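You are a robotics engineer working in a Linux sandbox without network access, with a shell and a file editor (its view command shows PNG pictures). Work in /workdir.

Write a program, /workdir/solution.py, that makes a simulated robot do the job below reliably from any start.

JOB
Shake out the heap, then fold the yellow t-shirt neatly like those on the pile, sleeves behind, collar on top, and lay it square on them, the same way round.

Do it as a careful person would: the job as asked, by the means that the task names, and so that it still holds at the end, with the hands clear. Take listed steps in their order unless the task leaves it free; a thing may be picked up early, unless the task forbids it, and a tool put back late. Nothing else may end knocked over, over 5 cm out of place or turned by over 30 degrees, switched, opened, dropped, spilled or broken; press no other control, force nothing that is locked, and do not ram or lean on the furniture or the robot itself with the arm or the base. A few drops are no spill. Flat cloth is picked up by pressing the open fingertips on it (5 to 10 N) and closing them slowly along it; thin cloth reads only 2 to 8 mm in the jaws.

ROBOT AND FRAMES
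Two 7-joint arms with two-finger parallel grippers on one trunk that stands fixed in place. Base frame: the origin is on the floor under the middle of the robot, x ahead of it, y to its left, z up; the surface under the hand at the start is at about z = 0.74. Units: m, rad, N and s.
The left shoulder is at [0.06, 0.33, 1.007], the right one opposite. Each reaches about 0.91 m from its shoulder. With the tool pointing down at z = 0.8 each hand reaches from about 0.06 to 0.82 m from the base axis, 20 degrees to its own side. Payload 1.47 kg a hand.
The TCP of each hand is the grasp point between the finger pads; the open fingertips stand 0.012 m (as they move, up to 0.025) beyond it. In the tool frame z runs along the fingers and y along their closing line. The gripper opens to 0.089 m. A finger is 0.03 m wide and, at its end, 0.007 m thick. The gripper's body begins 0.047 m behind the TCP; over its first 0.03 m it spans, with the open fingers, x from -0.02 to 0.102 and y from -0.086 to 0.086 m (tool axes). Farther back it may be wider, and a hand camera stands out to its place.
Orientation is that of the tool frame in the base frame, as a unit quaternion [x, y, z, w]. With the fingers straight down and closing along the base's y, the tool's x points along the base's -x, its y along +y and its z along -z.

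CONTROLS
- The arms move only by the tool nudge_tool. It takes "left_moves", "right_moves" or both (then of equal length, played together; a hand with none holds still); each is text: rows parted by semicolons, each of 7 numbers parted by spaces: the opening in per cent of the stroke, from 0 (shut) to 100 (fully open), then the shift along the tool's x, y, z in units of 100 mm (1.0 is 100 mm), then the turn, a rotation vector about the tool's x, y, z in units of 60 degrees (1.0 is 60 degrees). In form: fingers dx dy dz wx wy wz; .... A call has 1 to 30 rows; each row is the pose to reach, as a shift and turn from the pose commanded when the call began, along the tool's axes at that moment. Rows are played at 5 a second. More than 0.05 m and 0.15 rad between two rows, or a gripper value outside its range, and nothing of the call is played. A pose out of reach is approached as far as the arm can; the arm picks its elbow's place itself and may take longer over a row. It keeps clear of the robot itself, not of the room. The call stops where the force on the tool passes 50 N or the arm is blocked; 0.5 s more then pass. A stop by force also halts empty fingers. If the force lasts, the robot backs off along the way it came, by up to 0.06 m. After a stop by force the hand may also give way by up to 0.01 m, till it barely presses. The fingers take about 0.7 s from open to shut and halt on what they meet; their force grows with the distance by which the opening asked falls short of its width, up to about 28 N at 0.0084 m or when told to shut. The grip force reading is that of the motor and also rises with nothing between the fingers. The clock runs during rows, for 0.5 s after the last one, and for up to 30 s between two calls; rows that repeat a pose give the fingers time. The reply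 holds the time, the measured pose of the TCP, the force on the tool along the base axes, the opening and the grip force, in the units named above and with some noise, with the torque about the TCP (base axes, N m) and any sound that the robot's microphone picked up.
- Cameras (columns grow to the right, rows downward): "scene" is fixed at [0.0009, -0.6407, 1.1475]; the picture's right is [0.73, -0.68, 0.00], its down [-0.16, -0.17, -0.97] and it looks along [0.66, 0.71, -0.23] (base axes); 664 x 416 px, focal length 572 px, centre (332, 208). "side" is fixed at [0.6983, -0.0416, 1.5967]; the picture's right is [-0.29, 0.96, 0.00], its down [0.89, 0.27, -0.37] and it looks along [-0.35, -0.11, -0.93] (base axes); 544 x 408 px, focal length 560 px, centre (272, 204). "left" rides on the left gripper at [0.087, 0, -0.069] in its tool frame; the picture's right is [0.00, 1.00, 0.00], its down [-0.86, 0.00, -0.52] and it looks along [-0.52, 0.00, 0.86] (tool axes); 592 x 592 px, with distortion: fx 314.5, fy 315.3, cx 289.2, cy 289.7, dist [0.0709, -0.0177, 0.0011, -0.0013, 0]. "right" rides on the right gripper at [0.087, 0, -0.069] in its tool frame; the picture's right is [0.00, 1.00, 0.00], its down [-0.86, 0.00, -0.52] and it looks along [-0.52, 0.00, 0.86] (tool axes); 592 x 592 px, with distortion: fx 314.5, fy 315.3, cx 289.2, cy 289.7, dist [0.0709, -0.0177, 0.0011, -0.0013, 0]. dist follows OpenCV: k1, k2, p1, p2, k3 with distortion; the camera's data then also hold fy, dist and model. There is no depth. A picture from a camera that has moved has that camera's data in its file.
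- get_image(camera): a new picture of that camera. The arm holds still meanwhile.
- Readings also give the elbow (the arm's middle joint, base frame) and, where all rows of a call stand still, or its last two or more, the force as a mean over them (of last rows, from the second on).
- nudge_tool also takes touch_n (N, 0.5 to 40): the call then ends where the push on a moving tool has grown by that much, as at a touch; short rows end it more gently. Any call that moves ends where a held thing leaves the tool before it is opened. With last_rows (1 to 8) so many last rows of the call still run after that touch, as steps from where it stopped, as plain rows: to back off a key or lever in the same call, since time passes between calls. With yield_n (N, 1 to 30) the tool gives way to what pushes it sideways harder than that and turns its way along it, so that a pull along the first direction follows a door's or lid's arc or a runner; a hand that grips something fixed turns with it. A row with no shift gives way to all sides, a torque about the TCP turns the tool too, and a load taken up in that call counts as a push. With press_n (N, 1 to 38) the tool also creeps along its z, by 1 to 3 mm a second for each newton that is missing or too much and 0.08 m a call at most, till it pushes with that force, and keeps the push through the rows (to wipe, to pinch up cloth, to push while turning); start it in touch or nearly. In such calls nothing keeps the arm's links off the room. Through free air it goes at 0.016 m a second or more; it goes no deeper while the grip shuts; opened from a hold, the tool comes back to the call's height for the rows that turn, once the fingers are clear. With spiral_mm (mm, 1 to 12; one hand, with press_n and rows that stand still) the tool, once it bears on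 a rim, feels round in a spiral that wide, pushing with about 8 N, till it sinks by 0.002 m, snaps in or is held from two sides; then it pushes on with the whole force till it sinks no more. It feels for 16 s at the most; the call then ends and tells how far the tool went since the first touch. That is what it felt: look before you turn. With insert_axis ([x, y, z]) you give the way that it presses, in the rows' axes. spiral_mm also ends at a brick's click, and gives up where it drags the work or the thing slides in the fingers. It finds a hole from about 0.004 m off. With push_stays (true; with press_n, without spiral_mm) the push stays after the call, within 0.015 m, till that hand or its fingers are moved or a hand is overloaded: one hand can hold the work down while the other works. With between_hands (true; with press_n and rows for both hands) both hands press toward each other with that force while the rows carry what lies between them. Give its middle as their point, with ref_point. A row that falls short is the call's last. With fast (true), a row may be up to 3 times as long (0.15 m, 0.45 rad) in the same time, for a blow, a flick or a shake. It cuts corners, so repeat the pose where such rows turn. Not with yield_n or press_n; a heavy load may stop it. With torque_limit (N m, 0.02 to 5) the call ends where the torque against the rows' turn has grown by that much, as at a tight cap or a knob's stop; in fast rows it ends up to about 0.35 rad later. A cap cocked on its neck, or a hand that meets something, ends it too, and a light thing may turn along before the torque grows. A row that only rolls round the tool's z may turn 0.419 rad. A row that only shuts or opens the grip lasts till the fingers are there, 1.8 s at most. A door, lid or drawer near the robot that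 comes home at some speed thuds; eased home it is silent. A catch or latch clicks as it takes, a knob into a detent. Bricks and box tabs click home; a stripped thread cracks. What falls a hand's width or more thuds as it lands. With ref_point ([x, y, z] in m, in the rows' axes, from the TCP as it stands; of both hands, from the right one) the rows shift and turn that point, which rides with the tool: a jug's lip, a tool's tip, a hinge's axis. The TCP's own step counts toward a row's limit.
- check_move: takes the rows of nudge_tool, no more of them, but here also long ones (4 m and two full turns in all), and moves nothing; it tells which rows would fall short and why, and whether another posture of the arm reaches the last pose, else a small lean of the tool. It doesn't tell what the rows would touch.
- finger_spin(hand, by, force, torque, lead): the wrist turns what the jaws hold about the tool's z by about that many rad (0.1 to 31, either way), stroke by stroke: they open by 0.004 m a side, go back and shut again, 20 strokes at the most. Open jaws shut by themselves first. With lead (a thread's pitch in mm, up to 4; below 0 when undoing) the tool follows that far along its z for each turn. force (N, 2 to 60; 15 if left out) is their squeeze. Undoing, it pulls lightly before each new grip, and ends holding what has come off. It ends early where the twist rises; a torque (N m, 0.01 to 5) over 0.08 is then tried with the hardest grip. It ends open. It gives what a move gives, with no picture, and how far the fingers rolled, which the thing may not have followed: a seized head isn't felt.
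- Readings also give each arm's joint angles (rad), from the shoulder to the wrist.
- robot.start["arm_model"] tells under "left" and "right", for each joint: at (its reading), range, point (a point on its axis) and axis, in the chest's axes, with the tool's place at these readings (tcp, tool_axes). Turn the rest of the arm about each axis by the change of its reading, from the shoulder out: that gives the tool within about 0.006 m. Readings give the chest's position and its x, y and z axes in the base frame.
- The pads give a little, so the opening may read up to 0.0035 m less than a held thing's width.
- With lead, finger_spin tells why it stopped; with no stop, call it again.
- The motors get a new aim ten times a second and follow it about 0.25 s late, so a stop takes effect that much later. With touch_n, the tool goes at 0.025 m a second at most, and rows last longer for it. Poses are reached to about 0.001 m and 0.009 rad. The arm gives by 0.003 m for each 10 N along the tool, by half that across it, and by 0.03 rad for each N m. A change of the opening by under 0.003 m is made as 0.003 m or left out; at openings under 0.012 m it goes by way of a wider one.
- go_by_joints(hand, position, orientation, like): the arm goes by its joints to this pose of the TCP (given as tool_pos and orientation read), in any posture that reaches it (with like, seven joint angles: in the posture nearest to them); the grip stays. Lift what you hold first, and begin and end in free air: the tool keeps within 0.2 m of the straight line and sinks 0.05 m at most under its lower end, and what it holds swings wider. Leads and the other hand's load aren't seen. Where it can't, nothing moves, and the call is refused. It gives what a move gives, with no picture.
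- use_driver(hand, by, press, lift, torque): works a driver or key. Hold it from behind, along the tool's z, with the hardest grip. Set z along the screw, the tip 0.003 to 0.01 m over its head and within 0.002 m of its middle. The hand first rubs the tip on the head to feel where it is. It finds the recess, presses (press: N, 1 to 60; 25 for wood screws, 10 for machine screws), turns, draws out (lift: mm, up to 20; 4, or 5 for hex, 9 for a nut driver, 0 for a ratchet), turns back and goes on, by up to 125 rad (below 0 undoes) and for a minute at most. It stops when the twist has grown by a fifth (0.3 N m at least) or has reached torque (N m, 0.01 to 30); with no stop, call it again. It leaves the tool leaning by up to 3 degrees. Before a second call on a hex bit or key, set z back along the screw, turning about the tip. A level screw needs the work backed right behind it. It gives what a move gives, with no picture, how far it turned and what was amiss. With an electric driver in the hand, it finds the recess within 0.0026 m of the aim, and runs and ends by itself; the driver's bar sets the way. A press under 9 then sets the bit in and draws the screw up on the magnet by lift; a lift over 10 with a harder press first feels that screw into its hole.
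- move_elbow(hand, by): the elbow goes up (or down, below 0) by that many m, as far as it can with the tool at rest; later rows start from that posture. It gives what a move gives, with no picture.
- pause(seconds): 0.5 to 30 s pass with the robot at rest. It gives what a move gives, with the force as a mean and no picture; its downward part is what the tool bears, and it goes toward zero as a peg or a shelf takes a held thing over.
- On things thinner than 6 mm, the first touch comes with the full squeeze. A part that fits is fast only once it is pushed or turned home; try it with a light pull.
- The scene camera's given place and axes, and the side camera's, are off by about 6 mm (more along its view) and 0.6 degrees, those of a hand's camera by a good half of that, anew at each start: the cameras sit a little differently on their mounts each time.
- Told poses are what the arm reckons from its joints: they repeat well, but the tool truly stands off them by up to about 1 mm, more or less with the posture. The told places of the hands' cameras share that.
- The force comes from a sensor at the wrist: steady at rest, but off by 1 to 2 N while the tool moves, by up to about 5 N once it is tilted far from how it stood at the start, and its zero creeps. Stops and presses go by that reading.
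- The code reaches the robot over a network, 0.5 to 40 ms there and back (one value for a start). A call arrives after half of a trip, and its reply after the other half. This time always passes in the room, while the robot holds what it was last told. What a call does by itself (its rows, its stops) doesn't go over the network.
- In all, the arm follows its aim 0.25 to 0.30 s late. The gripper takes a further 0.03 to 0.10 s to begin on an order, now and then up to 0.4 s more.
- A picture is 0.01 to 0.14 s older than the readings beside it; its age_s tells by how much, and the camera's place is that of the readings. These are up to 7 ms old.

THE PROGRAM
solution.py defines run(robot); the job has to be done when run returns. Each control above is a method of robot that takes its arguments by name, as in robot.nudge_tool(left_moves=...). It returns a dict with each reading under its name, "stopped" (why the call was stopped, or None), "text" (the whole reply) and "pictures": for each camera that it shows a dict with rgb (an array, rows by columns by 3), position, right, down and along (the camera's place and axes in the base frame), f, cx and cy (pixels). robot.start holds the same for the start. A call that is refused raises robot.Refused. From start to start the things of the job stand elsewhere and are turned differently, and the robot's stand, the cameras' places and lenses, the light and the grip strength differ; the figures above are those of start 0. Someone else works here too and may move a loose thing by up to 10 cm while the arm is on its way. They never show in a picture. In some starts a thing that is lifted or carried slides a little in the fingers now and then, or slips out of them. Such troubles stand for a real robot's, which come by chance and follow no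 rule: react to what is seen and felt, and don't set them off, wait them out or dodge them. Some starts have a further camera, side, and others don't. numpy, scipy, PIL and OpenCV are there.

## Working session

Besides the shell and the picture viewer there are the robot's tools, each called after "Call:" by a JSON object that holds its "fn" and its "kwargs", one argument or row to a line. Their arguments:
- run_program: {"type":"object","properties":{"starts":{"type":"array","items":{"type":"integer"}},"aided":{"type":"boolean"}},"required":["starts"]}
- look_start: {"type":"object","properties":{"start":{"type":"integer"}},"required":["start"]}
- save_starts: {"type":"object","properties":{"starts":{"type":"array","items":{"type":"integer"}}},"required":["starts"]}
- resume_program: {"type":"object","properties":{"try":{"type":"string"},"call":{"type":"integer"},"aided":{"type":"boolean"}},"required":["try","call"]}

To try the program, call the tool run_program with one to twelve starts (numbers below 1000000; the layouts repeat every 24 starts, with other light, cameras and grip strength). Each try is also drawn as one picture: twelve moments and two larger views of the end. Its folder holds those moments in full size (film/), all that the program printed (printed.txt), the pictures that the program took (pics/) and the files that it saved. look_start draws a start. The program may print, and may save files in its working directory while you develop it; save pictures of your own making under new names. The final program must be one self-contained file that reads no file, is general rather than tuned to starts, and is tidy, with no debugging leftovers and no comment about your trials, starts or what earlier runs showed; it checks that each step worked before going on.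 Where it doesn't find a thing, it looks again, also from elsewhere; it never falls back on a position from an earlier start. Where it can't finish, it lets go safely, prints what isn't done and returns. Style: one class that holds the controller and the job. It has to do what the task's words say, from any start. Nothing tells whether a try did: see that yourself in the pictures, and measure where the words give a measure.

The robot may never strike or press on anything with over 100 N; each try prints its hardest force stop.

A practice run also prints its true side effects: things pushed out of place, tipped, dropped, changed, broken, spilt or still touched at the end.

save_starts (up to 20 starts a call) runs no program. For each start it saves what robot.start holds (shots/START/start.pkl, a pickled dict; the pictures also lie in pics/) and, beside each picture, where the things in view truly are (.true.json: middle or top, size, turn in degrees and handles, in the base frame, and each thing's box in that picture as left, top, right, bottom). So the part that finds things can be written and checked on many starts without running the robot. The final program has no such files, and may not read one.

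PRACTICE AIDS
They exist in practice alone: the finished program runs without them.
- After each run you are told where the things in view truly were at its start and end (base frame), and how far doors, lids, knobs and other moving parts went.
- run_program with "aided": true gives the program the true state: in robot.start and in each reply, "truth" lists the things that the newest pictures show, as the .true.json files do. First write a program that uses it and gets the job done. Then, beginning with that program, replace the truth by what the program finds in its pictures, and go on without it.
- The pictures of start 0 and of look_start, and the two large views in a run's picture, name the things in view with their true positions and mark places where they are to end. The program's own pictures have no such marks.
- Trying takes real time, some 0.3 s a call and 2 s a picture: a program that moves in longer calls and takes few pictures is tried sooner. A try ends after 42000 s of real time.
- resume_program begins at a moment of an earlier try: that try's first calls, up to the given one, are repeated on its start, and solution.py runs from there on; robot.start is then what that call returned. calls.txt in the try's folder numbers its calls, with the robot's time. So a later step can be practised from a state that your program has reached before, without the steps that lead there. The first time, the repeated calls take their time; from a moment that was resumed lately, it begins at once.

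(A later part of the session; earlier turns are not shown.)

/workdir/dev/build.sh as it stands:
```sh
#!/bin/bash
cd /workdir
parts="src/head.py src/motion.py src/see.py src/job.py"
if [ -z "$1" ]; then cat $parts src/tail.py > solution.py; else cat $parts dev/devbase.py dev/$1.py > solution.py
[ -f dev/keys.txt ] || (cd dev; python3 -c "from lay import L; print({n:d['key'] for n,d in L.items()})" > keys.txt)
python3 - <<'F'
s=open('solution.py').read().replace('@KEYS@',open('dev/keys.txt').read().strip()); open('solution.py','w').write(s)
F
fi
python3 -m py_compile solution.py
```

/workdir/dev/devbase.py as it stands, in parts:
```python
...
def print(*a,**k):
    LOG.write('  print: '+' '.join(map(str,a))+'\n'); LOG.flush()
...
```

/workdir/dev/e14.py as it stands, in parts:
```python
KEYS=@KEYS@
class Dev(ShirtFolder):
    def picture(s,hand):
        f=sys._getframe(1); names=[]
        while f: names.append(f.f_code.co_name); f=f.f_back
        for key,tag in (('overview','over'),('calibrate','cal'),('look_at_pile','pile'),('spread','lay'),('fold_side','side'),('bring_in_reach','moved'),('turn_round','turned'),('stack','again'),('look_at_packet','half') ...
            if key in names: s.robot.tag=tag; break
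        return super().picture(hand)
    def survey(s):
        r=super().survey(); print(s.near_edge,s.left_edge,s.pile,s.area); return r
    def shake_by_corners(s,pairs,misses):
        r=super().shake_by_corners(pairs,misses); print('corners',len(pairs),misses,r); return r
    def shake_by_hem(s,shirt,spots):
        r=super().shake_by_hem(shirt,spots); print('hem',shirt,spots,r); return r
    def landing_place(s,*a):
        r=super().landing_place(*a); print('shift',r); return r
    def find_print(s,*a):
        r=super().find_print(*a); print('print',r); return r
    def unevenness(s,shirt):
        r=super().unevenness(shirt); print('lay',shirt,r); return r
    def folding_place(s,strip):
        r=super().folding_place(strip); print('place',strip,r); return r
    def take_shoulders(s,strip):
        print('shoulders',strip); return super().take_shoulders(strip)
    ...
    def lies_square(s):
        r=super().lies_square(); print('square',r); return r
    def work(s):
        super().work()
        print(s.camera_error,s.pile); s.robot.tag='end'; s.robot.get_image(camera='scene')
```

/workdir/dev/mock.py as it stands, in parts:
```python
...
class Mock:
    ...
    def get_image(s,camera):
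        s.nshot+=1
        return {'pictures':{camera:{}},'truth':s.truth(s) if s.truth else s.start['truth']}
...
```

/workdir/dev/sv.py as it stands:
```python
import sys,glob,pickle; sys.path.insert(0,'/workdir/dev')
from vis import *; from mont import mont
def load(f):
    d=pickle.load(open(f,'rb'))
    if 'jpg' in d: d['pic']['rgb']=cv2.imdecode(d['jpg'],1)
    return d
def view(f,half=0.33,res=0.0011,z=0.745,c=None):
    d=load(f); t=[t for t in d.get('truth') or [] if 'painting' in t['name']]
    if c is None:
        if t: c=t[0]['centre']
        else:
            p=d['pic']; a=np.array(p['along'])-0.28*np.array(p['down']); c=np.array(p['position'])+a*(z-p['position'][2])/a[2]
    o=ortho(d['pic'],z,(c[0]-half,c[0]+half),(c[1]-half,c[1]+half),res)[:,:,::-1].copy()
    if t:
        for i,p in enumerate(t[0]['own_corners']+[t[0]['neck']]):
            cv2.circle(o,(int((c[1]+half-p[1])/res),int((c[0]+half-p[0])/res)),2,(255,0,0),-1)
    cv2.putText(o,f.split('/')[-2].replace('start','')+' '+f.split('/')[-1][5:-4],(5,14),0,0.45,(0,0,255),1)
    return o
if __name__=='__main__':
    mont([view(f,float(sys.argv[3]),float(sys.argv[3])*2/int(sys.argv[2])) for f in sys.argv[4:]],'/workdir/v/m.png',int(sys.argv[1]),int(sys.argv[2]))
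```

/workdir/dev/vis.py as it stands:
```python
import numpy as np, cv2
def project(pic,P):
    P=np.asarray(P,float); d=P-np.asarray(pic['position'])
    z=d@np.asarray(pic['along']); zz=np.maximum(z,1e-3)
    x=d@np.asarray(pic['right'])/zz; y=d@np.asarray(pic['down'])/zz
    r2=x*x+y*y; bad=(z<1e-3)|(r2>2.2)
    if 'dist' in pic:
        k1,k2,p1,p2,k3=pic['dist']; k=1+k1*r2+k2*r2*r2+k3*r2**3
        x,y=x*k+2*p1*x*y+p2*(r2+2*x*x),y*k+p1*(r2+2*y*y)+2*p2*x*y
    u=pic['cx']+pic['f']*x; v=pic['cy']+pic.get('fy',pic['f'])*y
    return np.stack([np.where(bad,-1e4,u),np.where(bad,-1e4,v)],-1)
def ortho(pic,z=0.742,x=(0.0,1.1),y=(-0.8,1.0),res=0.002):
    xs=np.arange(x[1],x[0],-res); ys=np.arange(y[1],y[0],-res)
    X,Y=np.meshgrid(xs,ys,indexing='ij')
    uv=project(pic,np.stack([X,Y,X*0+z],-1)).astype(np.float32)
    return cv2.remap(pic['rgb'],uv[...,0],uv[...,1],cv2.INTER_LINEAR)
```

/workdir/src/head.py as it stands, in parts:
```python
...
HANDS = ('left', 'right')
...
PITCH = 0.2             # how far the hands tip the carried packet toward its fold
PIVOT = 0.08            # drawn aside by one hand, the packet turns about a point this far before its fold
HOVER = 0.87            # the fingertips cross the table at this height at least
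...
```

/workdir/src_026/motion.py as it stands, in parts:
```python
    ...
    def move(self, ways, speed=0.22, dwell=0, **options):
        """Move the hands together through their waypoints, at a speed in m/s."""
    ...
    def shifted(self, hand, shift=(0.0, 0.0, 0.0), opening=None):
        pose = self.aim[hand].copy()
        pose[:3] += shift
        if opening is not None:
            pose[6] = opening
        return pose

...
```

View /workdir/v/m.png

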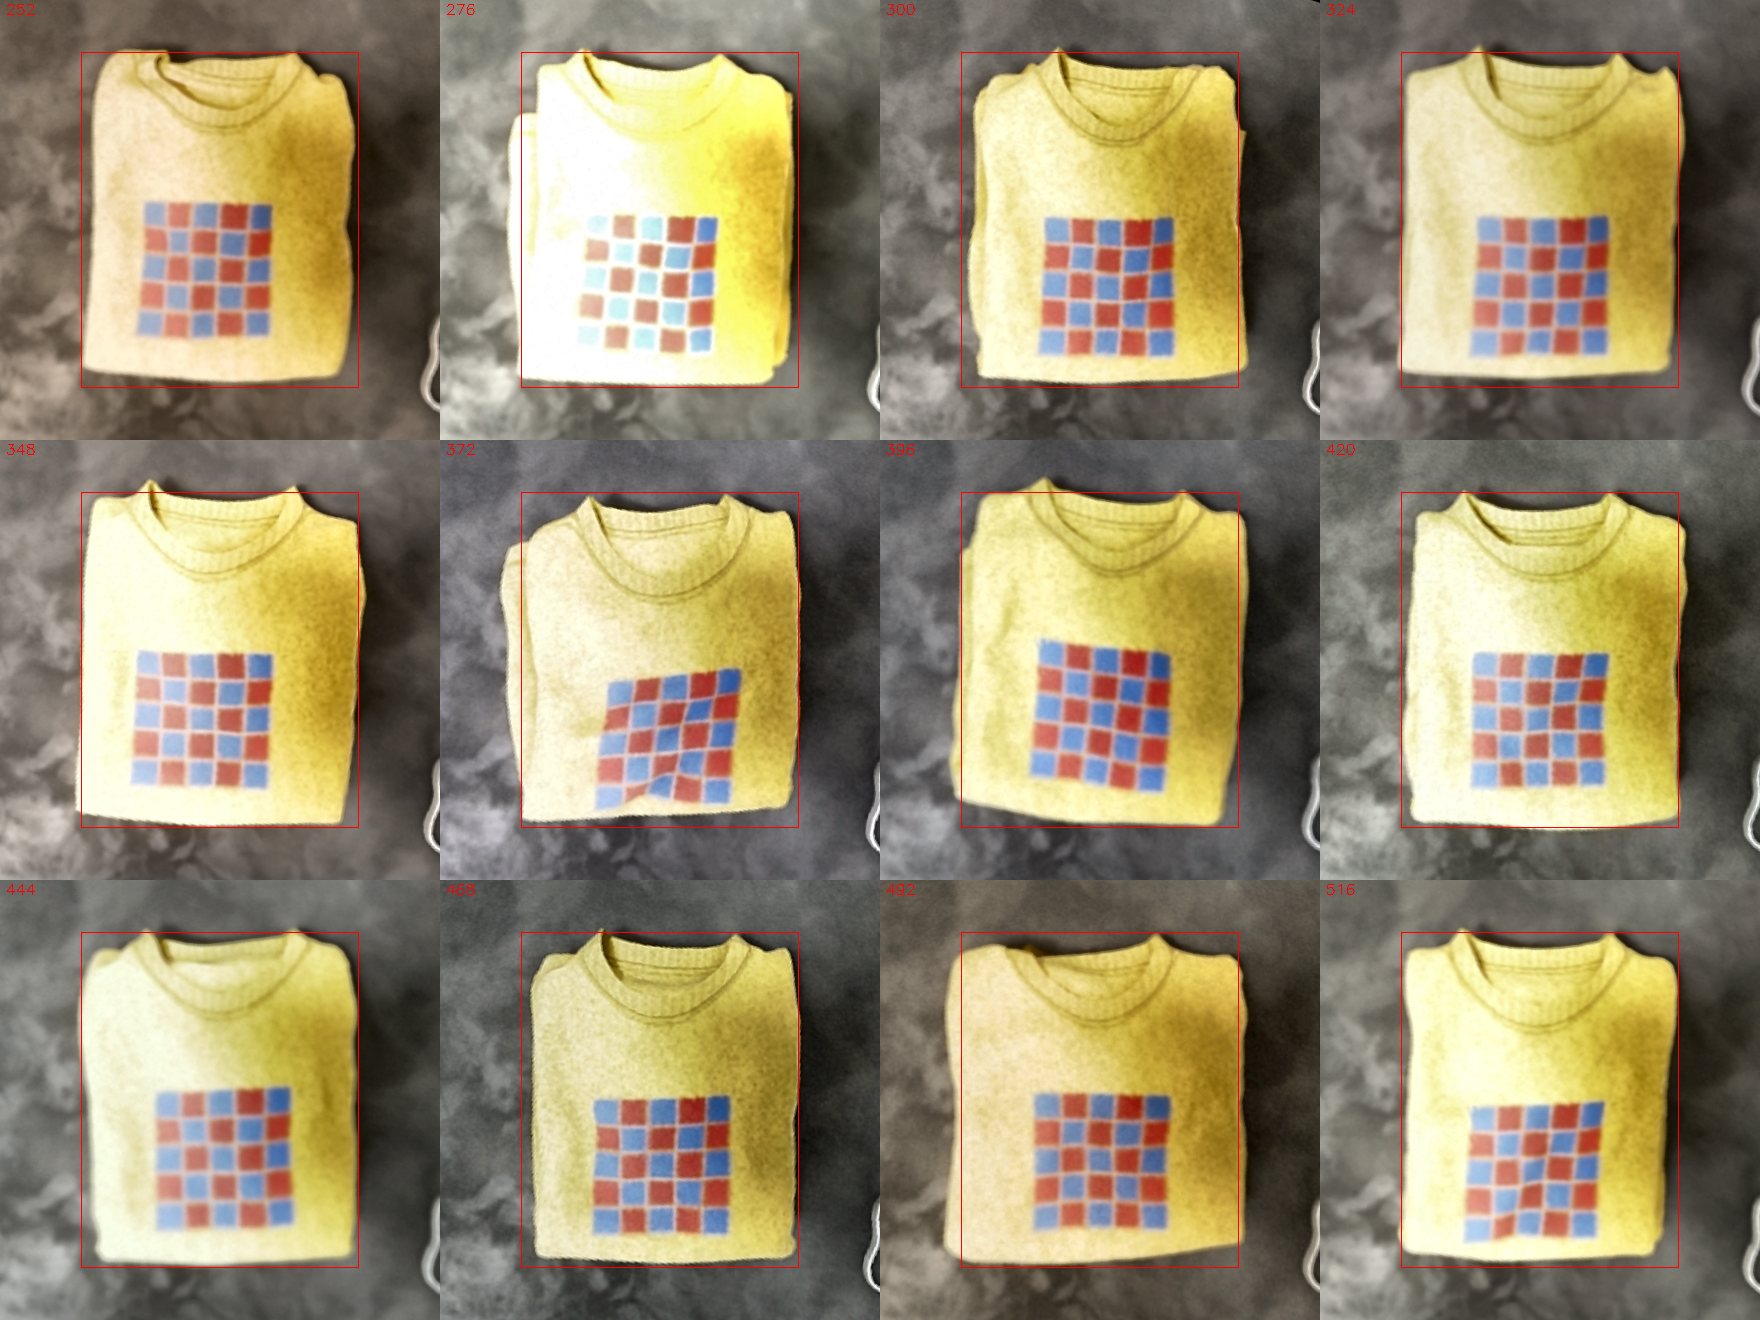

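```bash
cd /workdir && sed -i 's/^PIVOT = 0.08 /PIVOT = 0.06 /' src/head.py && grep -n PIVOT src/*.py && grep -h '>>' runs/031_*/log.txt | cut -c1-200 | sed 's/^\[[^]]*\]//' | sort | uniq -c; for d in runs/024_*; do echo $d $(grep -c FORCED $d/log.txt) $(grep -E 'failed|Not done' $d/log.txt | cut -c1-90 | tr '\n' '|') $(grep -iE '>>.*(force|blocked)' $d/log.txt | cut -c1-140| tr '\n' '|') $(tail -1 $d/log.txt); done
```

```text
src/head.py:27:PIVOT = 0.06            # drawn aside by one hand, the packet turns about a point this far before its fold
src/job.py:575:            return SimpleNamespace(origin=goal.origin + PIVOT * (up - goal.up), up=up, turn=turn)
      1    >> refused go_by_joints left it found no way there; nothing moved
      2    >> stopped in row 7 (left hand): the force on the tool changed by as much as was asked; the commanded pose now lies on the row's line, as far along as the tool got
      4    >> stopped in row 7 (right hand): the force on the tool changed by as much as was asked; the commanded pose now lies on the row's line, as far along as the tool got
      2    >> stopped in row 8 (left hand): the force on the tool changed by as much as was asked; the commanded pose now lies on the row's line, as far along as the tool got
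      3    >> stopped in row 8 (right hand): the force on the tool changed by as much as was asked; the commanded pose now lies on the row's line, as far along as the tool got
      1    >> stopped in row 9 (right hand): the force on the tool changed by as much as was asked; the commanded pose now lies on the row's line, as far along as the tool got
runs/024_start192 1 print: This round failed: the shirt did not lie square on the pile.| [28 58.2|850] >> stopped in row 8 (left hand): the force on the tool changed by as much as was asked; the commanded pose now lies on the r|[183 357.4|5071] >> stopped in row 11 (left hand): the force on the tool changed by as much as was asked; the commanded pose now lies on t|[215 399.2|5340] >> stopped in row 5 (right hand): the force on the tool passed its limit at 131 N (the readings are from after the stop) |[228 427.7|5818] >> stopped in row 11 (left hand): the force on the tool changed by as much as was asked; the commanded pose now lies on t|[245 472.0|6594] >> stopped in row 9 (left hand): the force on the tool changed by as much as was asked; the commanded pose now lies on th|[300 588.6|8050] >> stopped in row 6 (left hand): the force on the tool changed by as much as was asked; the commanded pose now lies on th| [435 831.2|10616] end
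runs/024_start195 0 [28 59.5|975] >> stopped in row 7 (left hand): the force on the tool changed by as much as was asked; the commanded pose now lies on the r| [168 304.4|4456] end
runs/024_start200 1 print: This round failed: the shoulders would not be taken.| print: This round failed: the shirt did not lie square on the pile.| print: Not done: dev limit.| [43 94.3|1619] >> stopped in row 10 (left hand): the force on the tool changed by as much as was asked; the commanded pose now lies on the|[66 147.5|2364] >> stopped in row 5 (left hand): the force on the tool changed by as much as was asked; the commanded pose now lies on the|[83 191.3|2951] >> stopped in row 6 (left hand): the force on the tool changed by as much as was asked; the commanded pose now lies on the|[217 415.9|5166] >> stopped in row 8 (left hand): the force on the tool changed by as much as was asked; the commanded pose now lies on th|[234 455.9|5707] >> stopped in row 4 (left hand): the force on the tool changed by as much as was asked; the commanded pose now lies on th|[251 500.6|6421] >> stopped in row 8 (left hand): the force on the tool changed by as much as was asked; the commanded pose now lies on th|[268 547.1|7010] >> stopped in row 10 (left hand): the force on the tool changed by as much as was asked; the commanded pose now lies on t|[285 590.5|7663] >> stopped in row 7 (right hand): the force on the tool changed by as much as was asked; the commanded pose now lies on t| [447 880.9|11178] end
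runs/024_start201 1 print: This round failed: the shirt slipped out of the fingers.| [28 58.4|911] >> stopped in row 8 (right hand): the force on the tool changed by as much as was asked; the commanded pose now lies on the |[69 152.0|2272] >> stopped in row 14 (left hand): the force on the tool changed by as much as was asked; the commanded pose now lies on th|[86 195.1|2863] >> stopped in row 7 (right hand): the force on the tool changed by as much as was asked; the commanded pose now lies on th|[103 237.7|3540] >> stopped in row 6 (left hand): the force on the tool changed by as much as was asked; the commanded pose now lies on th| [243 484.9|6381] end
runs/024_start203 0 [28 53.1|783] >> stopped in row 8 (left hand): the force on the tool changed by as much as was asked; the commanded pose now lies on the r| [175 308.7|4475] end
runs/024_start204 0 [29 61.9|1043] >> stopped in row 7 (right hand): the force on the tool changed by as much as was asked; the commanded pose now lies on the| [163 306.3|4368] end
runs/024_start209 1 print: This round failed: the shirt did not lie square on the pile.| print: This round failed: the shirt would not lie flat.| print: Not done: dev limit.| [28 58.1|929] >> stopped in row 8 (right hand): the force on the tool changed by as much as was asked; the commanded pose now lies on the |[197 370.8|5386] >> stopped in row 12 (right hand): the force on the tool changed by as much as was asked; the commanded pose now lies on |[242 449.7|6115] >> stopped in row 6 (left hand): the force on the tool changed by as much as was asked; the commanded pose now lies on th|[274 500.2|6510] >> stopped in row 6 (right hand): the force on the tool passed its limit at 110 N (the readings are from after the stop) |[286 532.1|6980] >> stopped in row 6 (left hand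): the force on the tool changed by as much as was asked; the commanded pose now lies on th|[303 575.5|7651] >> stopped in row 6 (right hand): the force on the tool changed by as much as was asked; the commanded pose now lies on t|[319 618.8|8321] >> stopped in row 6 (right hand): the force on the tool changed by as much as was asked; the commanded pose now lies on t| [347 676.6|8918] end
runs/024_start210 0 [29 57.9|932] >> stopped in row 8 (right hand): the force on the tool changed by as much as was asked; the commanded pose now lies on the | [173 302.2|4339] end
runs/024_start211 1 print: This round failed: the shirt slipped out of the fingers.| [29 56.1|765] >> stopped in row 8 (left hand): the force on the tool changed by as much as was asked; the commanded pose now lies on the r|[48 100.4|1634] >> stopped in row 8 (left hand): the force on the tool changed by as much as was asked; the commanded pose now lies on the|[71 149.9|2295] >> stopped in row 8 (right hand): the force on the tool changed by as much as was asked; the commanded pose now lies on th| [251 466.1|6072] end
runs/024_start213 1 print: This round failed: the shirt did not lie square on the pile.| [28 61.1|1028] >> stopped in row 7 (left hand): the force on the tool changed by as much as was asked; the commanded pose now lies on the |[191 365.5|5602] >> stopped in row 9 (left hand): the force on the tool changed by as much as was asked; the commanded pose now lies on th|[208 410.0|6411] >> stopped in row 15 (right hand): the force on the tool changed by as much as was asked; the commanded pose now lies on |[224 452.7|6998] >> stopped in row 19 (right hand): the force on the tool changed by as much as was asked; the commanded pose now lies on |[258 533.3|8076] >> stopped in row 4 (right hand): the force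 on the tool changed by as much as was asked; the commanded pose now lies on t| [401 788.7|10663] end
runs/024_start214 0 [28 58.5|970] >> stopped in row 7 (left hand): the force on the tool changed by as much as was asked; the commanded pose now lies on the r| [177 317.9|4445] end
runs/024_start215 1 print: This round failed: the shirt slipped out of the fingers.| [28 63.8|1057] >> stopped in row 8 (right hand): the force on the tool changed by as much as was asked; the commanded pose now lies on the|[68 159.2|2443] >> stopped in row 15 (right hand): the force on the tool changed by as much as was asked; the commanded pose now lies on t|[85 201.3|3169] >> stopped in row 7 (left hand): the force on the tool changed by as much as was asked; the commanded pose now lies on the|[102 245.4|3858] >> stopped in row 6 (left hand): the force on the tool changed by as much as was asked; the commanded pose now lies on th|[139 330.8|4805] >> stopped in row 5 (left hand): the force on the tool changed by as much as was asked; the commanded pose now lies on th| [282 588.4|7852] end
```

```bash
cd /workdir && cat dev/keys.txt | cut -c1-700; python3 - <<'F'
e=open('dev/e14.py').read()
e=e.replace('class Dev(ShirtFolder):','''PLAN={0:('end',()),17:('end',()),8:('stack',('left',)),5:('stack',('right',)),13:('fold_half',('left',)),2:('fold_half',('right',)),
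      9:('shake_by_corners',('right',)),19:('shake_by_hem',('left',)),7:('shake_by_corners',('left',)),10:('shake_by_hem',('right',)),22:('stack',HANDS),16:('shake_by_hem',HANDS)}
class Dev(ShirtFolder):''')
e=e.replace("r=super().survey(); print(s.near_edge,s.left_edge,s.pile,s.area); return r","""r=super().survey(); print(s.near_edge,s.left_edge,s.pile,s.area)
        n=min(KEYS,key=lambda n:np.linalg.norm(np.array(KEYS[n])-s.pile.centre)); s.force,s.which=PLAN.get(n,(None,())); print('layout',n,s.force,s.which)
        return r
    def carry(s,ways,speed=0.22,dwell=0):
        f=sys._getframe(1).f_code.co_name; g=sys._getframe(2).f_code.co_name
        if (s.force==g and f=='shake') or (s.force==f=='stack' and speed==0.2) or s.force==f=='fold_half':
            if f=='stack': s.move({h:(s.aim[h]+w[0])/2 for h,w in ways.items()},speed)
            if f=='fold_half': s.move({h:w[:3] for h,w in ways.items()},speed); ways={h:w[3:] for h,w in ways.items()}
            s.force=None; s.move({h:s.shifted(h,opening=40.0) for h in s.which},dwell=3); s.move({h:s.shifted(h,opening=0.0) for h in s.which},dwell=3); print('FORCED slip')
        return super().carry(ways,speed,dwell)
    def spread(s,place):
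        s.rounds=getattr(s,'rounds',0)+1
        if s.rounds>2: raise LookupError('dev limit')
        return super().spread(place)""")
e=e.replace("r=super().lies_square(); print('square',r); return r","""r=super().lies_square(); print('square',r)
        if s.force=='end': s.force=None; print('FORCED'); return False
        return r""")
e=e.replace("; s.robot.tag='end'; s.robot.get_image(camera='scene')","")
open('dev/e19.py','w').write(e)
F
bash dev/build.sh e19; python3 -c "print([(n,n%24) for n in (600,617,608,605,613,602,609,619,607,610,622,616)])"
```

```text
{0: [0.646, -0.321], 1: [0.613, -0.133], 2: [0.654, 0.011], 3: [0.655, -0.157], 4: [0.505, -0.189], 5: [0.713, -0.182], 6: [0.713, -0.176], 7: [0.655, -0.275], 8: [0.538, 0.064], 9: [0.559, -0.308], 10: [0.602, 0.001], 11: [0.59, -0.236], 12: [0.642, -0.446], 13: [0.592, -0.341], 14: [0.762, -0.161], 15: [0.656, -0.321], 16: [0.58, -0.237], 17: [0.621, -0.286], 18: [0.692, -0.215], 19: [0.742, -0.193], 20: [0.544, -0.257], 21: [0.612, -0.27], 22: [0.765, -0.224], 23: [0.58, -0.322]}
[(600, 0), (617, 17), (608, 8), (605, 5), (613, 13), (602, 2), (609, 9), (619, 19), (607, 7), (610, 10), (622, 22), (616, 16)]
```

Call:
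{"fn": "run_program", "kwargs": {
  "starts": [600,617,608,605,613,602,609,619,607,610,622,616],
  "aided": true
}}

```text
start 600: the program ran to its end; ended at 781 s after 386 calls; force stops 0; side effects: none; picture: runs/032_start600/film.png
truly, at the start (base frame, m): yellow painting t-shirt middle [0.581, -0.052, 0.772], its own corners (two of the hem, then the upper outer ends) [[0.66, -0.063, 0.741], [0.587, -0.057, 0.741], [0.551, 0.054, 0.741], [0.621, -0.138, 0.741]], the middle of its top edge [0.503, -0.015, 0.745], 21% lying open; folded yellow t-shirt middle [0.646, -0.321, 0.771], turned -99.0 degrees; folded yellow t-shirt middle [0.656, -0.324, 0.75], turned -101.0 degrees
truly, at the end (base frame, m): yellow painting t-shirt middle [0.635, -0.324, 0.796], its own corners (two of the hem, then the upper outer ends) [[0.716, -0.293, 0.788], [0.705, -0.371, 0.791], [0.639, -0.336, 0.79], [0.661, -0.318, 0.8]], the middle of its top edge [0.75, -0.343, 0.783], 27% lying open

start 617: the program ran to its end; ended at 887 s after 446 calls; force stops 0; side effects: none; picture: runs/032_start617/film.png
truly, at the start (base frame, m): yellow painting t-shirt middle [0.525, -0.017, 0.772], its own corners (two of the hem, then the upper outer ends) [[0.604, -0.023, 0.741], [0.531, -0.021, 0.741], [0.489, 0.088, 0.741], [0.569, -0.1, 0.741]], the middle of its top edge [0.445, 0.017, 0.745], 21% lying open; folded yellow t-shirt middle [0.621, -0.286, 0.771], turned -108.0 degrees; folded yellow t-shirt middle [0.63, -0.284, 0.75], turned -110.0 degrees
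truly, at the end (base frame, m): yellow painting t-shirt middle [0.609, -0.278, 0.796], its own corners (two of the hem, then the upper outer ends) [[0.699, -0.27, 0.791], [0.675, -0.308, 0.788], [0.582, -0.339, 0.792], [0.607, -0.258, 0.79]], the middle of its top edge [0.722, -0.321, 0.783], 26% lying open; white wavy ring middle [0.59, -0.517, 0.745], turned -38.0 degrees

start 608: the program ran to its end; ended at 936 s after 388 calls; force stops 0; side effects: none; picture: runs/032_start608/film.png
truly, at the start (base frame, m): yellow painting t-shirt middle [0.565, 0.359, 0.772], its own corners (two of the hem, then the upper outer ends) [[0.643, 0.375, 0.741], [0.573, 0.357, 0.741], [0.502, 0.45, 0.741], [0.631, 0.291, 0.741]], the middle of its top edge [0.479, 0.369, 0.745], 20% lying open; folded yellow t-shirt middle [0.538, 0.064, 0.771], turned -69.0 degrees; folded yellow t-shirt middle [0.546, 0.072, 0.75], turned -72.0 degrees; white wavy ring middle [0.59, -0.168, 0.745], turned -38.0 degrees; white wavy ring middle [0.71, -0.167, 0.745], turned -83.0 degrees; orange wavy ring middle [0.59, -0.293, 0.745], turned -97.0 degrees; orange wavy ring middle [0.71, -0.293, 0.745], turned -45.0 degrees
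truly, at the end (base frame, m): yellow painting t-shirt middle [0.516, 0.394, 0.758], its own corners (two of the hem, then the upper outer ends) [[0.563, 0.386, 0.741], [0.497, 0.286, 0.741], [0.427, 0.269, 0.741], [0.599, 0.6, 0.743]], the middle of its top edge [0.536, 0.416, 0.756], 30% lying open; orange wavy ring middle [0.59, -0.293, 0.745], turned -97.0 degrees

start 605: the program ran to its end; ended at 703 s after 348 calls; force stops 0; side effects: none; picture: runs/032_start605/film.png
truly, at the start (base frame, m): yellow painting t-shirt middle [0.483, 0.07, 0.772], its own corners (two of the hem, then the upper outer ends) [[0.562, 0.063, 0.741], [0.489, 0.066, 0.741], [0.448, 0.175, 0.741], [0.526, -0.014, 0.741]], the middle of its top edge [0.403, 0.105, 0.745], 21% lying open; folded yellow t-shirt middle [0.713, -0.182, 0.771], turned -107.0 degrees; folded yellow t-shirt middle [0.723, -0.181, 0.75], turned -110.0 degrees; white wavy ring middle [0.54, -0.418, 0.745], turned -38.0 degrees
truly, at the end (base frame, m): yellow painting t-shirt middle [0.704, -0.174, 0.796], its own corners (two of the hem, then the upper outer ends) [[0.792, -0.161, 0.796], [0.767, -0.232, 0.79], [0.685, -0.202, 0.792], [0.695, -0.115, 0.791]], the middle of its top edge [0.816, -0.191, 0.783], 27% lying open; white wavy ring middle [0.54, -0.418, 0.745], turned -38.0 degrees

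start 613: the program ran to its end; ended at 653 s after 342 calls; force stops 0; side effects: none; picture: runs/032_start613/film.png
truly, at the start (base frame, m): yellow painting t-shirt middle [0.56, -0.119, 0.772], its own corners (two of the hem, then the upper outer ends) [[0.637, -0.099, 0.741], [0.567, -0.121, 0.741], [0.493, -0.031, 0.741], [0.628, -0.184, 0.741]], the middle of its top edge [0.473, -0.112, 0.745], 20% lying open; folded yellow t-shirt middle [0.592, -0.341, 0.771], turned -105.0 degrees
truly, at the end (base frame, m): yellow painting t-shirt middle [0.577, -0.338, 0.796], its own corners (two of the hem, then the upper outer ends) [[0.654, -0.33, 0.787], [0.639, -0.408, 0.795], [0.582, -0.348, 0.794], [0.577, -0.242, 0.786]], the middle of its top edge [0.671, -0.389, 0.783], 28% lying open; folded yellow t-shirt middle [0.592, -0.341, 0.771], turned -105.0 degrees

start 602: the program ran to its end; ended at 700 s after 342 calls; force stops 0; side effects: none; picture: runs/032_start602/film.png
truly, at the start (base frame, m): yellow painting t-shirt middle [0.519, 0.293, 0.772], its own corners (two of the hem, then the upper outer ends) [[0.594, 0.268, 0.741], [0.524, 0.287, 0.741], [0.508, 0.403, 0.741], [0.542, 0.201, 0.741]], the middle of its top edge [0.449, 0.344, 0.745], 21% lying open; folded yellow t-shirt middle [0.654, 0.011, 0.771], turned -114.0 degrees; folded yellow t-shirt middle [0.664, 0.016, 0.75], turned -116.0 degrees; white wavy ring middle [0.54, -0.217, 0.745], turned -38.0 degrees; white wavy ring middle [0.66, -0.217, 0.745], turned -83.0 degrees
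truly, at the end (base frame, m): yellow painting t-shirt middle [0.551, 0.413, 0.75], its own corners (two of the hem, then the upper outer ends) [[0.342, 0.438, 0.756], [0.351, 0.509, 0.758], [0.646, 0.37, 0.767], [0.649, 0.333, 0.757]], the middle of its top edge [0.731, 0.379, 0.742], 49% lying open; orange wavy ring middle [0.54, -0.342, 0.745], turned -97.0 degrees; white wavy ring middle [0.54, -0.217, 0.745], turned -38.0 degrees; basket floor middle [0.605, -0.482, 0.76], turned -90.0 degrees

start 609: the program ran to its end; ended at 439 s after 221 calls; force stops 0; side effects: none; picture: runs/032_start609/film.png
truly, at the start (base frame, m): yellow painting t-shirt middle [0.579, -0.049, 0.772], its own corners (two of the hem, then the upper outer ends) [[0.655, -0.027, 0.741], [0.586, -0.051, 0.741], [0.509, 0.037, 0.741], [0.65, -0.112, 0.741]], the middle of its top edge [0.493, -0.045, 0.745], 20% lying open; folded yellow t-shirt middle [0.559, -0.308, 0.771], turned -75.0 degrees; folded yellow t-shirt middle [0.569, -0.295, 0.75], turned -78.0 degrees
truly, at the end (base frame, m): yellow painting t-shirt middle [0.551, -0.305, 0.795], its own corners (two of the hem, then the upper outer ends) [[0.62, -0.264, 0.79], [0.619, -0.308, 0.79], [0.553, -0.298, 0.788], [0.575, -0.285, 0.798]], the middle of its top edge [0.663, -0.279, 0.783], 26% lying open; white wavy ring middle [0.54, -0.517, 0.745], turned -38.0 degrees; folded yellow t-shirt middle [0.559, -0.308, 0.771], turned -75.0 degrees; folded yellow t-shirt middle [0.569, -0.295, 0.75], turned -78.0 degrees

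start 619: the program ran to its end; ended at 502 s after 255 calls; force stops 0; side effects: none; picture: runs/032_start619/film.png
truly, at the start (base frame, m): yellow painting t-shirt middle [0.544, 0.034, 0.772], its own corners (two of the hem, then the upper outer ends) [[0.621, 0.015, 0.741], [0.55, 0.029, 0.741], [0.526, 0.143, 0.741], [0.574, -0.055, 0.741]], the middle of its top edge [0.471, 0.08, 0.745], 21% lying open
truly, at the end (base frame, m): yellow painting t-shirt middle [0.58, 0.053, 0.749], its own corners (two of the hem, then the upper outer ends) [[0.369, 0.008, 0.758], [0.365, 0.038, 0.757], [0.69, 0.058, 0.776], [0.676, 0.071, 0.756]], the middle of its top edge [0.766, 0.102, 0.748], 44% lying open

start 607: the program ran to its end; ended at 405 s after 208 calls; force stops 0; side effects: none; picture: runs/032_start607/film.png
truly, at the start (base frame, m): yellow painting t-shirt middle [0.461, -0.027, 0.772], its own corners (two of the hem, then the upper outer ends) [[0.539, -0.035, 0.741], [0.467, -0.031, 0.741], [0.428, 0.079, 0.741], [0.502, -0.111, 0.741]], the middle of its top edge [0.382, 0.009, 0.745], 21% lying open; folded yellow t-shirt middle [0.655, -0.275, 0.771], turned -92.0 degrees; folded yellow t-shirt middle [0.665, -0.274, 0.75], turned -95.0 degrees
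truly, at the end (base frame, m): yellow painting t-shirt middle [0.641, -0.274, 0.796], its own corners (two of the hem, then the upper outer ends) [[0.712, -0.257, 0.791], [0.715, -0.298, 0.798], [0.637, -0.318, 0.795], [0.642, -0.266, 0.787]], the middle of its top edge [0.756, -0.273, 0.783], 26% lying open; white wavy ring middle [0.54, -0.517, 0.745], turned -38.0 degrees

start 610: the program ran to its end; ended at 429 s after 220 calls; force stops 0; side effects: none; picture: runs/032_start610/film.png
truly, at the start (base frame, m): yellow painting t-shirt middle [0.463, 0.297, 0.772], its own corners (two of the hem, then the upper outer ends) [[0.54, 0.278, 0.741], [0.469, 0.292, 0.741], [0.446, 0.406, 0.741], [0.493, 0.207, 0.741]], the middle of its top edge [0.39, 0.344, 0.745], 20% lying open; folded yellow t-shirt middle [0.602, 0.001, 0.771], turned -100.0 degrees; folded yellow t-shirt middle [0.612, -0.002, 0.75], turned -102.0 degrees; white wavy ring middle [0.54, -0.218, 0.745], turned -38.0 degrees; white wavy ring middle [0.66, -0.217, 0.745], turned -83.0 degrees; orange wavy ring middle [0.54, -0.343, 0.745], turned -97.0 degrees
truly, at the end (base frame, m): yellow painting t-shirt middle [0.591, 0.0, 0.796], its own corners (two of the hem, then the upper outer ends) [[0.662, 0.0, 0.791], [0.664, -0.04, 0.789], [0.605, 0.016, 0.79], [0.648, 0.015, 0.804]], the middle of its top edge [0.699, -0.041, 0.783], 25% lying open; orange wavy ring middle [0.54, -0.343, 0.745], turned -97.0 degrees; white wavy ring middle [0.54, -0.218, 0.745], turned -38.0 degrees

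start 622: the program ran to its end; ended at 742 s after 364 calls; force stops 0; side effects: none; picture: runs/032_start622/film.png
truly, at the start (base frame, m): yellow painting t-shirt middle [0.495, -0.027, 0.772], its own corners (two of the hem, then the upper outer ends) [[0.573, -0.035, 0.741], [0.501, -0.031, 0.741], [0.461, 0.079, 0.741], [0.537, -0.111, 0.741]], the middle of its top edge [0.415, 0.009, 0.745], 20% lying open
truly, at the end (base frame, m): yellow painting t-shirt middle [0.756, -0.219, 0.795], its own corners (two of the hem, then the upper outer ends) [[0.835, -0.195, 0.788], [0.827, -0.245, 0.791], [0.782, -0.224, 0.786], [0.793, -0.247, 0.794]], the middle of its top edge [0.869, -0.2, 0.783], 27% lying open; white wavy ring middle [0.59, -0.468, 0.745], turned -38.0 degrees; orange wavy ring middle [0.59, -0.593, 0.745], turned -97.0 degrees

start 616: the program ran to its end; ended at 398 s after 208 calls; force stops 0; side effects: none; picture: runs/032_start616/film.png
truly, at the start (base frame, m): yellow painting t-shirt middle [0.587, -0.023, 0.772], its own corners (two of the hem, then the upper outer ends) [[0.658, 0.013, 0.741], [0.595, -0.023, 0.741], [0.502, 0.049, 0.741], [0.668, -0.071, 0.741]], the middle of its top edge [0.501, -0.035, 0.745], 20% lying open; folded yellow t-shirt middle [0.58, -0.237, 0.771], turned -72.0 degrees; folded yellow t-shirt middle [0.589, -0.226, 0.75], turned -75.0 degrees; white wavy ring middle [0.59, -0.467, 0.745], turned -38.0 degrees; white wavy ring middle [0.71, -0.467, 0.745], turned -83.0 degrees; orange wavy ring middle [0.59, -0.592, 0.745], turned -97.0 degrees; orange wavy ring middle [0.71, -0.592, 0.745], turned -45.0 degrees
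truly, at the end (base frame, m): yellow painting t-shirt middle [0.566, -0.24, 0.795], its own corners (two of the hem, then the upper outer ends) [[0.633, -0.203, 0.792], [0.638, -0.24, 0.792], [0.57, -0.242, 0.801], [0.539, -0.219, 0.791]], the middle of its top edge [0.681, -0.207, 0.784], 29% lying open; folded yellow t-shirt middle [0.58, -0.237, 0.771], turned -72.0 degrees; white wavy ring middle [0.59, -0.467, 0.745], turned -38.0 degrees; folded yellow t-shirt middle [0.589, -0.226, 0.75], turned -75.0 degrees
```

```bash
cd /workdir; for d in runs/032_*; do echo $d $(grep -o 'layout.*' $d/log.txt) $(grep -c FORCED $d/log.txt) $(grep -E 'failed|Not done' $d/log.txt | cut -c9-90 | tr '\n' '|') "corners $(grep -c 'print: corners' $d/log.txt) hem $(grep -c 'print: hem' $d/log.txt)" $(grep '>>' $d/log.txt | grep -v 'as much as was asked' | cut -c1-110| tr '\n' '|'); done; python3 dev/ev.py 032 600 617 605 613 609 607 610 622 616
```

```text
runs/032_start600 layout 0 end () 1 This round failed: the shirt did not lie square on the pile.| corners 5 hem 3
runs/032_start602 layout 2 fold_half ('right',) 1 This round failed: the shirt slipped out of the fingers.| This round failed: a side would not fold.| Not done: dev limit.| corners 5 hem 3
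runs/032_start605 layout 5 stack ('right',) 1 This round failed: the shirt slipped out of the fingers.| corners 5 hem 2
runs/032_start607 layout 7 shake_by_corners ('left',) 1 This round failed: the shirt slipped out of the fingers.| corners 2 hem 1
runs/032_start608 layout 8 stack ('left',) 0 This round failed: the shirt slipped out of the fingers.| This round failed: the shirt slipped out of the fingers.| Not done: dev limit.| corners 16 hem 1 [315 740.4|9535] >> refused go_by_joints right it found no way there; nothing moved|
runs/032_start609 layout 9 shake_by_corners ('right',) 1 This round failed: the shirt slipped out of the fingers.| corners 3 hem 1
runs/032_start610 layout 10 shake_by_hem ('right',) 1 This round failed: the shirt slipped out of the fingers.| corners 3 hem 1
runs/032_start613 layout 13 fold_half ('left',) 1 This round failed: the shirt slipped out of the fingers.| corners 4 hem 3 [166 317.3|4446] >> stopped in row 4 (left hand): the held thing left the tool; the commanded pose is now th|
runs/032_start616 layout 16 shake_by_hem ('left', 'right') 1 This round failed: the shirt slipped out of the fingers.| corners 2 hem 1
runs/032_start617 layout 17 end () 1 This round failed: the shirt did not lie square on the pile.| corners 7 hem 4
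runs/032_start619 layout 19 shake_by_hem ('left',) 1 This round failed: the shirt slipped out of the fingers.| This round failed: the shoulders would not be taken.| Not done: dev limit.| corners 4 hem 1
runs/032_start622 layout 22 stack ('left', 'right') 1 This round failed: the shirt slipped out of the fingers.| corners 5 hem 3 [212 423.4|6458] >> refused go_by_joints right it found no way there; nothing moved|[213 423.4|6458] >> refused go_by_joints right it found no way there; nothing moved|
600 pics 9 beyond nominal: collar -0.001 fold -0.004 left -0.005 right 0.005 print off 0.012 -0.007 fill 0.88 ang 0
617 pics 9 beyond nominal: collar 0.004 fold 0.001 left -0.004 right -0.003 print off 0.014 -0.001 fill 0.89 ang 0
605 pics 8 beyond nominal: collar 0.004 fold 0.003 left 0.013 right 0.001 print off 0.018 0.005 fill 0.90 ang 3
613 pics 7 beyond nominal: collar -0.004 fold -0.001 left 0.014 right 0.013 print off 0.015 0.010 fill 0.79 ang -8
609 pics 7 beyond nominal: collar 0.005 fold -0.003 left -0.001 right -0.005 print off 0.016 0.004 fill 0.90 ang 1
607 pics 7 beyond nominal: collar 0.001 fold -0.002 left -0.003 right 0.000 print off 0.008 0.007 fill 0.88 ang 1
610 pics 7 beyond nominal: collar 0.005 fold 0.002 left -0.007 right -0.005 print off 0.015 -0.004 fill 0.88 ang -1
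622 pics 8 beyond nominal: collar -0.002 fold -0.003 left 0.014 right -0.003 print off 0.009 0.005 fill 0.91 ang 5
616 pics 7 beyond nominal: collar -0.002 fold 0.004 left 0.001 right 0.008 print off 0.014 0.001 fill 0.91 ang 0
```

```bash
cd /workdir && cp v/m.png v/e032.png; grep -E 'print:|>>' runs/032_start608/log.txt | cut -c1-170; cat dev/seq.py | head -40
```

```text
  print: 0.254 0.73 namespace(centre=array([0.54361583, 0.05885537]), up=array([0.93262441, 0.36084861]), width=np.float64(0.184), length=np.float64(0.22200000000000003),
  print: layout 8 stack ('left',)
[30 65.4|868]   >> stopped in row 13 (right hand): the force on the tool changed by as much as was asked; the commanded pose now lies on the row's line, as far along as t
  print: corners 66 0 True
[53 123.2|1530]   >> stopped in row 9 (left hand): the force on the tool changed by as much as was asked; the commanded pose now lies on the row's line, as far along as t
  print: corners 17 0 True
[73 173.3|2199]   >> stopped in row 7 (right hand): the force on the tool changed by as much as was asked; the commanded pose now lies on the row's line, as far along as 
  print: corners 57 0 True
[93 222.9|2979]   >> stopped in row 6 (right hand): the force on the tool changed by as much as was asked; the commanded pose now lies on the row's line, as far along as 
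  print: corners 30 0 True
[113 269.9|3617]   >> stopped in row 6 (right hand): the force on the tool changed by as much as was asked; the commanded pose now lies on the row's line, as far along as
  print: corners 38 0 True
[133 319.1|4233]   >> stopped in row 5 (right hand): the force on the tool changed by as much as was asked; the commanded pose now lies on the row's line, as far along as
  print: corners 30 0 True
[153 361.7|4782]   >> stopped in row 5 (right hand): the force on the tool changed by as much as was asked; the commanded pose now lies on the row's line, as far along as
  print: corners 30 0 True
[173 410.1|5405]   >> stopped in row 5 (right hand): the force on the tool changed by as much as was asked; the commanded pose now lies on the row's line, as far along as
  print: corners 47 0 True
[193 453.1|5984]   >> stopped in row 5 (left hand): the force on the tool changed by as much as was asked; the commanded pose now lies on the row's line, as far along as 
  print: corners 47 0 True
[213 498.6|6613]   >> stopped in row 5 (left hand): the force on the tool changed by as much as was asked; the commanded pose now lies on the row's line, as far along as 
  print: corners 47 0 True
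[233 545.1|7151]   >> stopped in row 5 (right hand): the force on the tool changed by as much as was asked; the commanded pose now lies on the row's line, as far along as
  print: corners 47 0 True
[253 590.5|7668]   >> stopped in row 5 (left hand): the force on the tool changed by as much as was asked; the commanded pose now lies on the row's line, as far along as 
  print: corners 38 0 True
[273 638.8|8145]   >> stopped in row 4 (left hand): the force on the tool changed by as much as was asked; the commanded pose now lies on the row's line, as far along as 
  print: This round failed: the shirt slipped out of the fingers.
[290 685.5|8843]   >> stopped in row 7 (right hand): the force on the tool changed by as much as was asked; the commanded pose now lies on the row's line, as far along as
  print: corners 21 0 True
  print: hem namespace(origin=array([0.46591258, 0.2873776 ]), up=array([0.66529669, 0.74657907]), half=np.float64(0.1525), length=np.float64(0.432)) {'left': array([0.62
[315 740.4|9535]   >> refused go_by_joints right it found no way there; nothing moved
[328 776.3|9933]   >> stopped in row 11 (left hand): the force on the tool changed by as much as was asked; the commanded pose now lies on the row's line, as far along as
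  print: corners 30 0 True
[345 824.1|10344]   >> stopped in row 10 (left hand): the force on the tool changed by as much as was asked; the commanded pose now lies on the row's line, as far along a
  print: corners 30 0 True
[365 873.6|10733]   >> stopped in row 9 (left hand): the force on the tool changed by as much as was asked; the commanded pose now lies on the row's line, as far along as
  print: corners 55 0 True
[382 916.4|11199]   >> stopped in row 7 (left hand): the force on the tool changed by as much as was asked; the commanded pose now lies on the row's line, as far along as
  print: This round failed: the shirt slipped out of the fingers.
  print: Not done: dev limit.
  print: {'left': np.complex128(0.003225745334175395-0.004285502733073456j), 'right': np.complex128(-0.004173323389138583+0.003367058546446587j)} namespace(centre=array([
# seq.py run start px half cols tag [from to]: all shots of a tag
import sys,glob; sys.path.insert(0,'/workdir/dev')
from sv import *
run,n,px,half,cols,tag=sys.argv[1],sys.argv[2],int(sys.argv[3]),float(sys.argv[4]),int(sys.argv[5]),sys.argv[6]
fs=[f for f in sorted(glob.glob(f'/workdir/runs/{run}_start{n}/shot*.pkl')) if f.split('_')[-1][:-4] in tag.split(',') and 'scene' not in f]
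if sys.argv[7:]: fs=fs[int(sys.argv[7]):int(sys.argv[8])]
ims=[]
for f in fs:
    q=load(f); tr=[t for t in q.get('truth') or [] if 'painting' in t['name']]
    ims.append(view(f,half,2*half/px,0.745,tr[0]['centre'] if tr else None))
mont(ims,'/workdir/v/m.png',cols,px)
```

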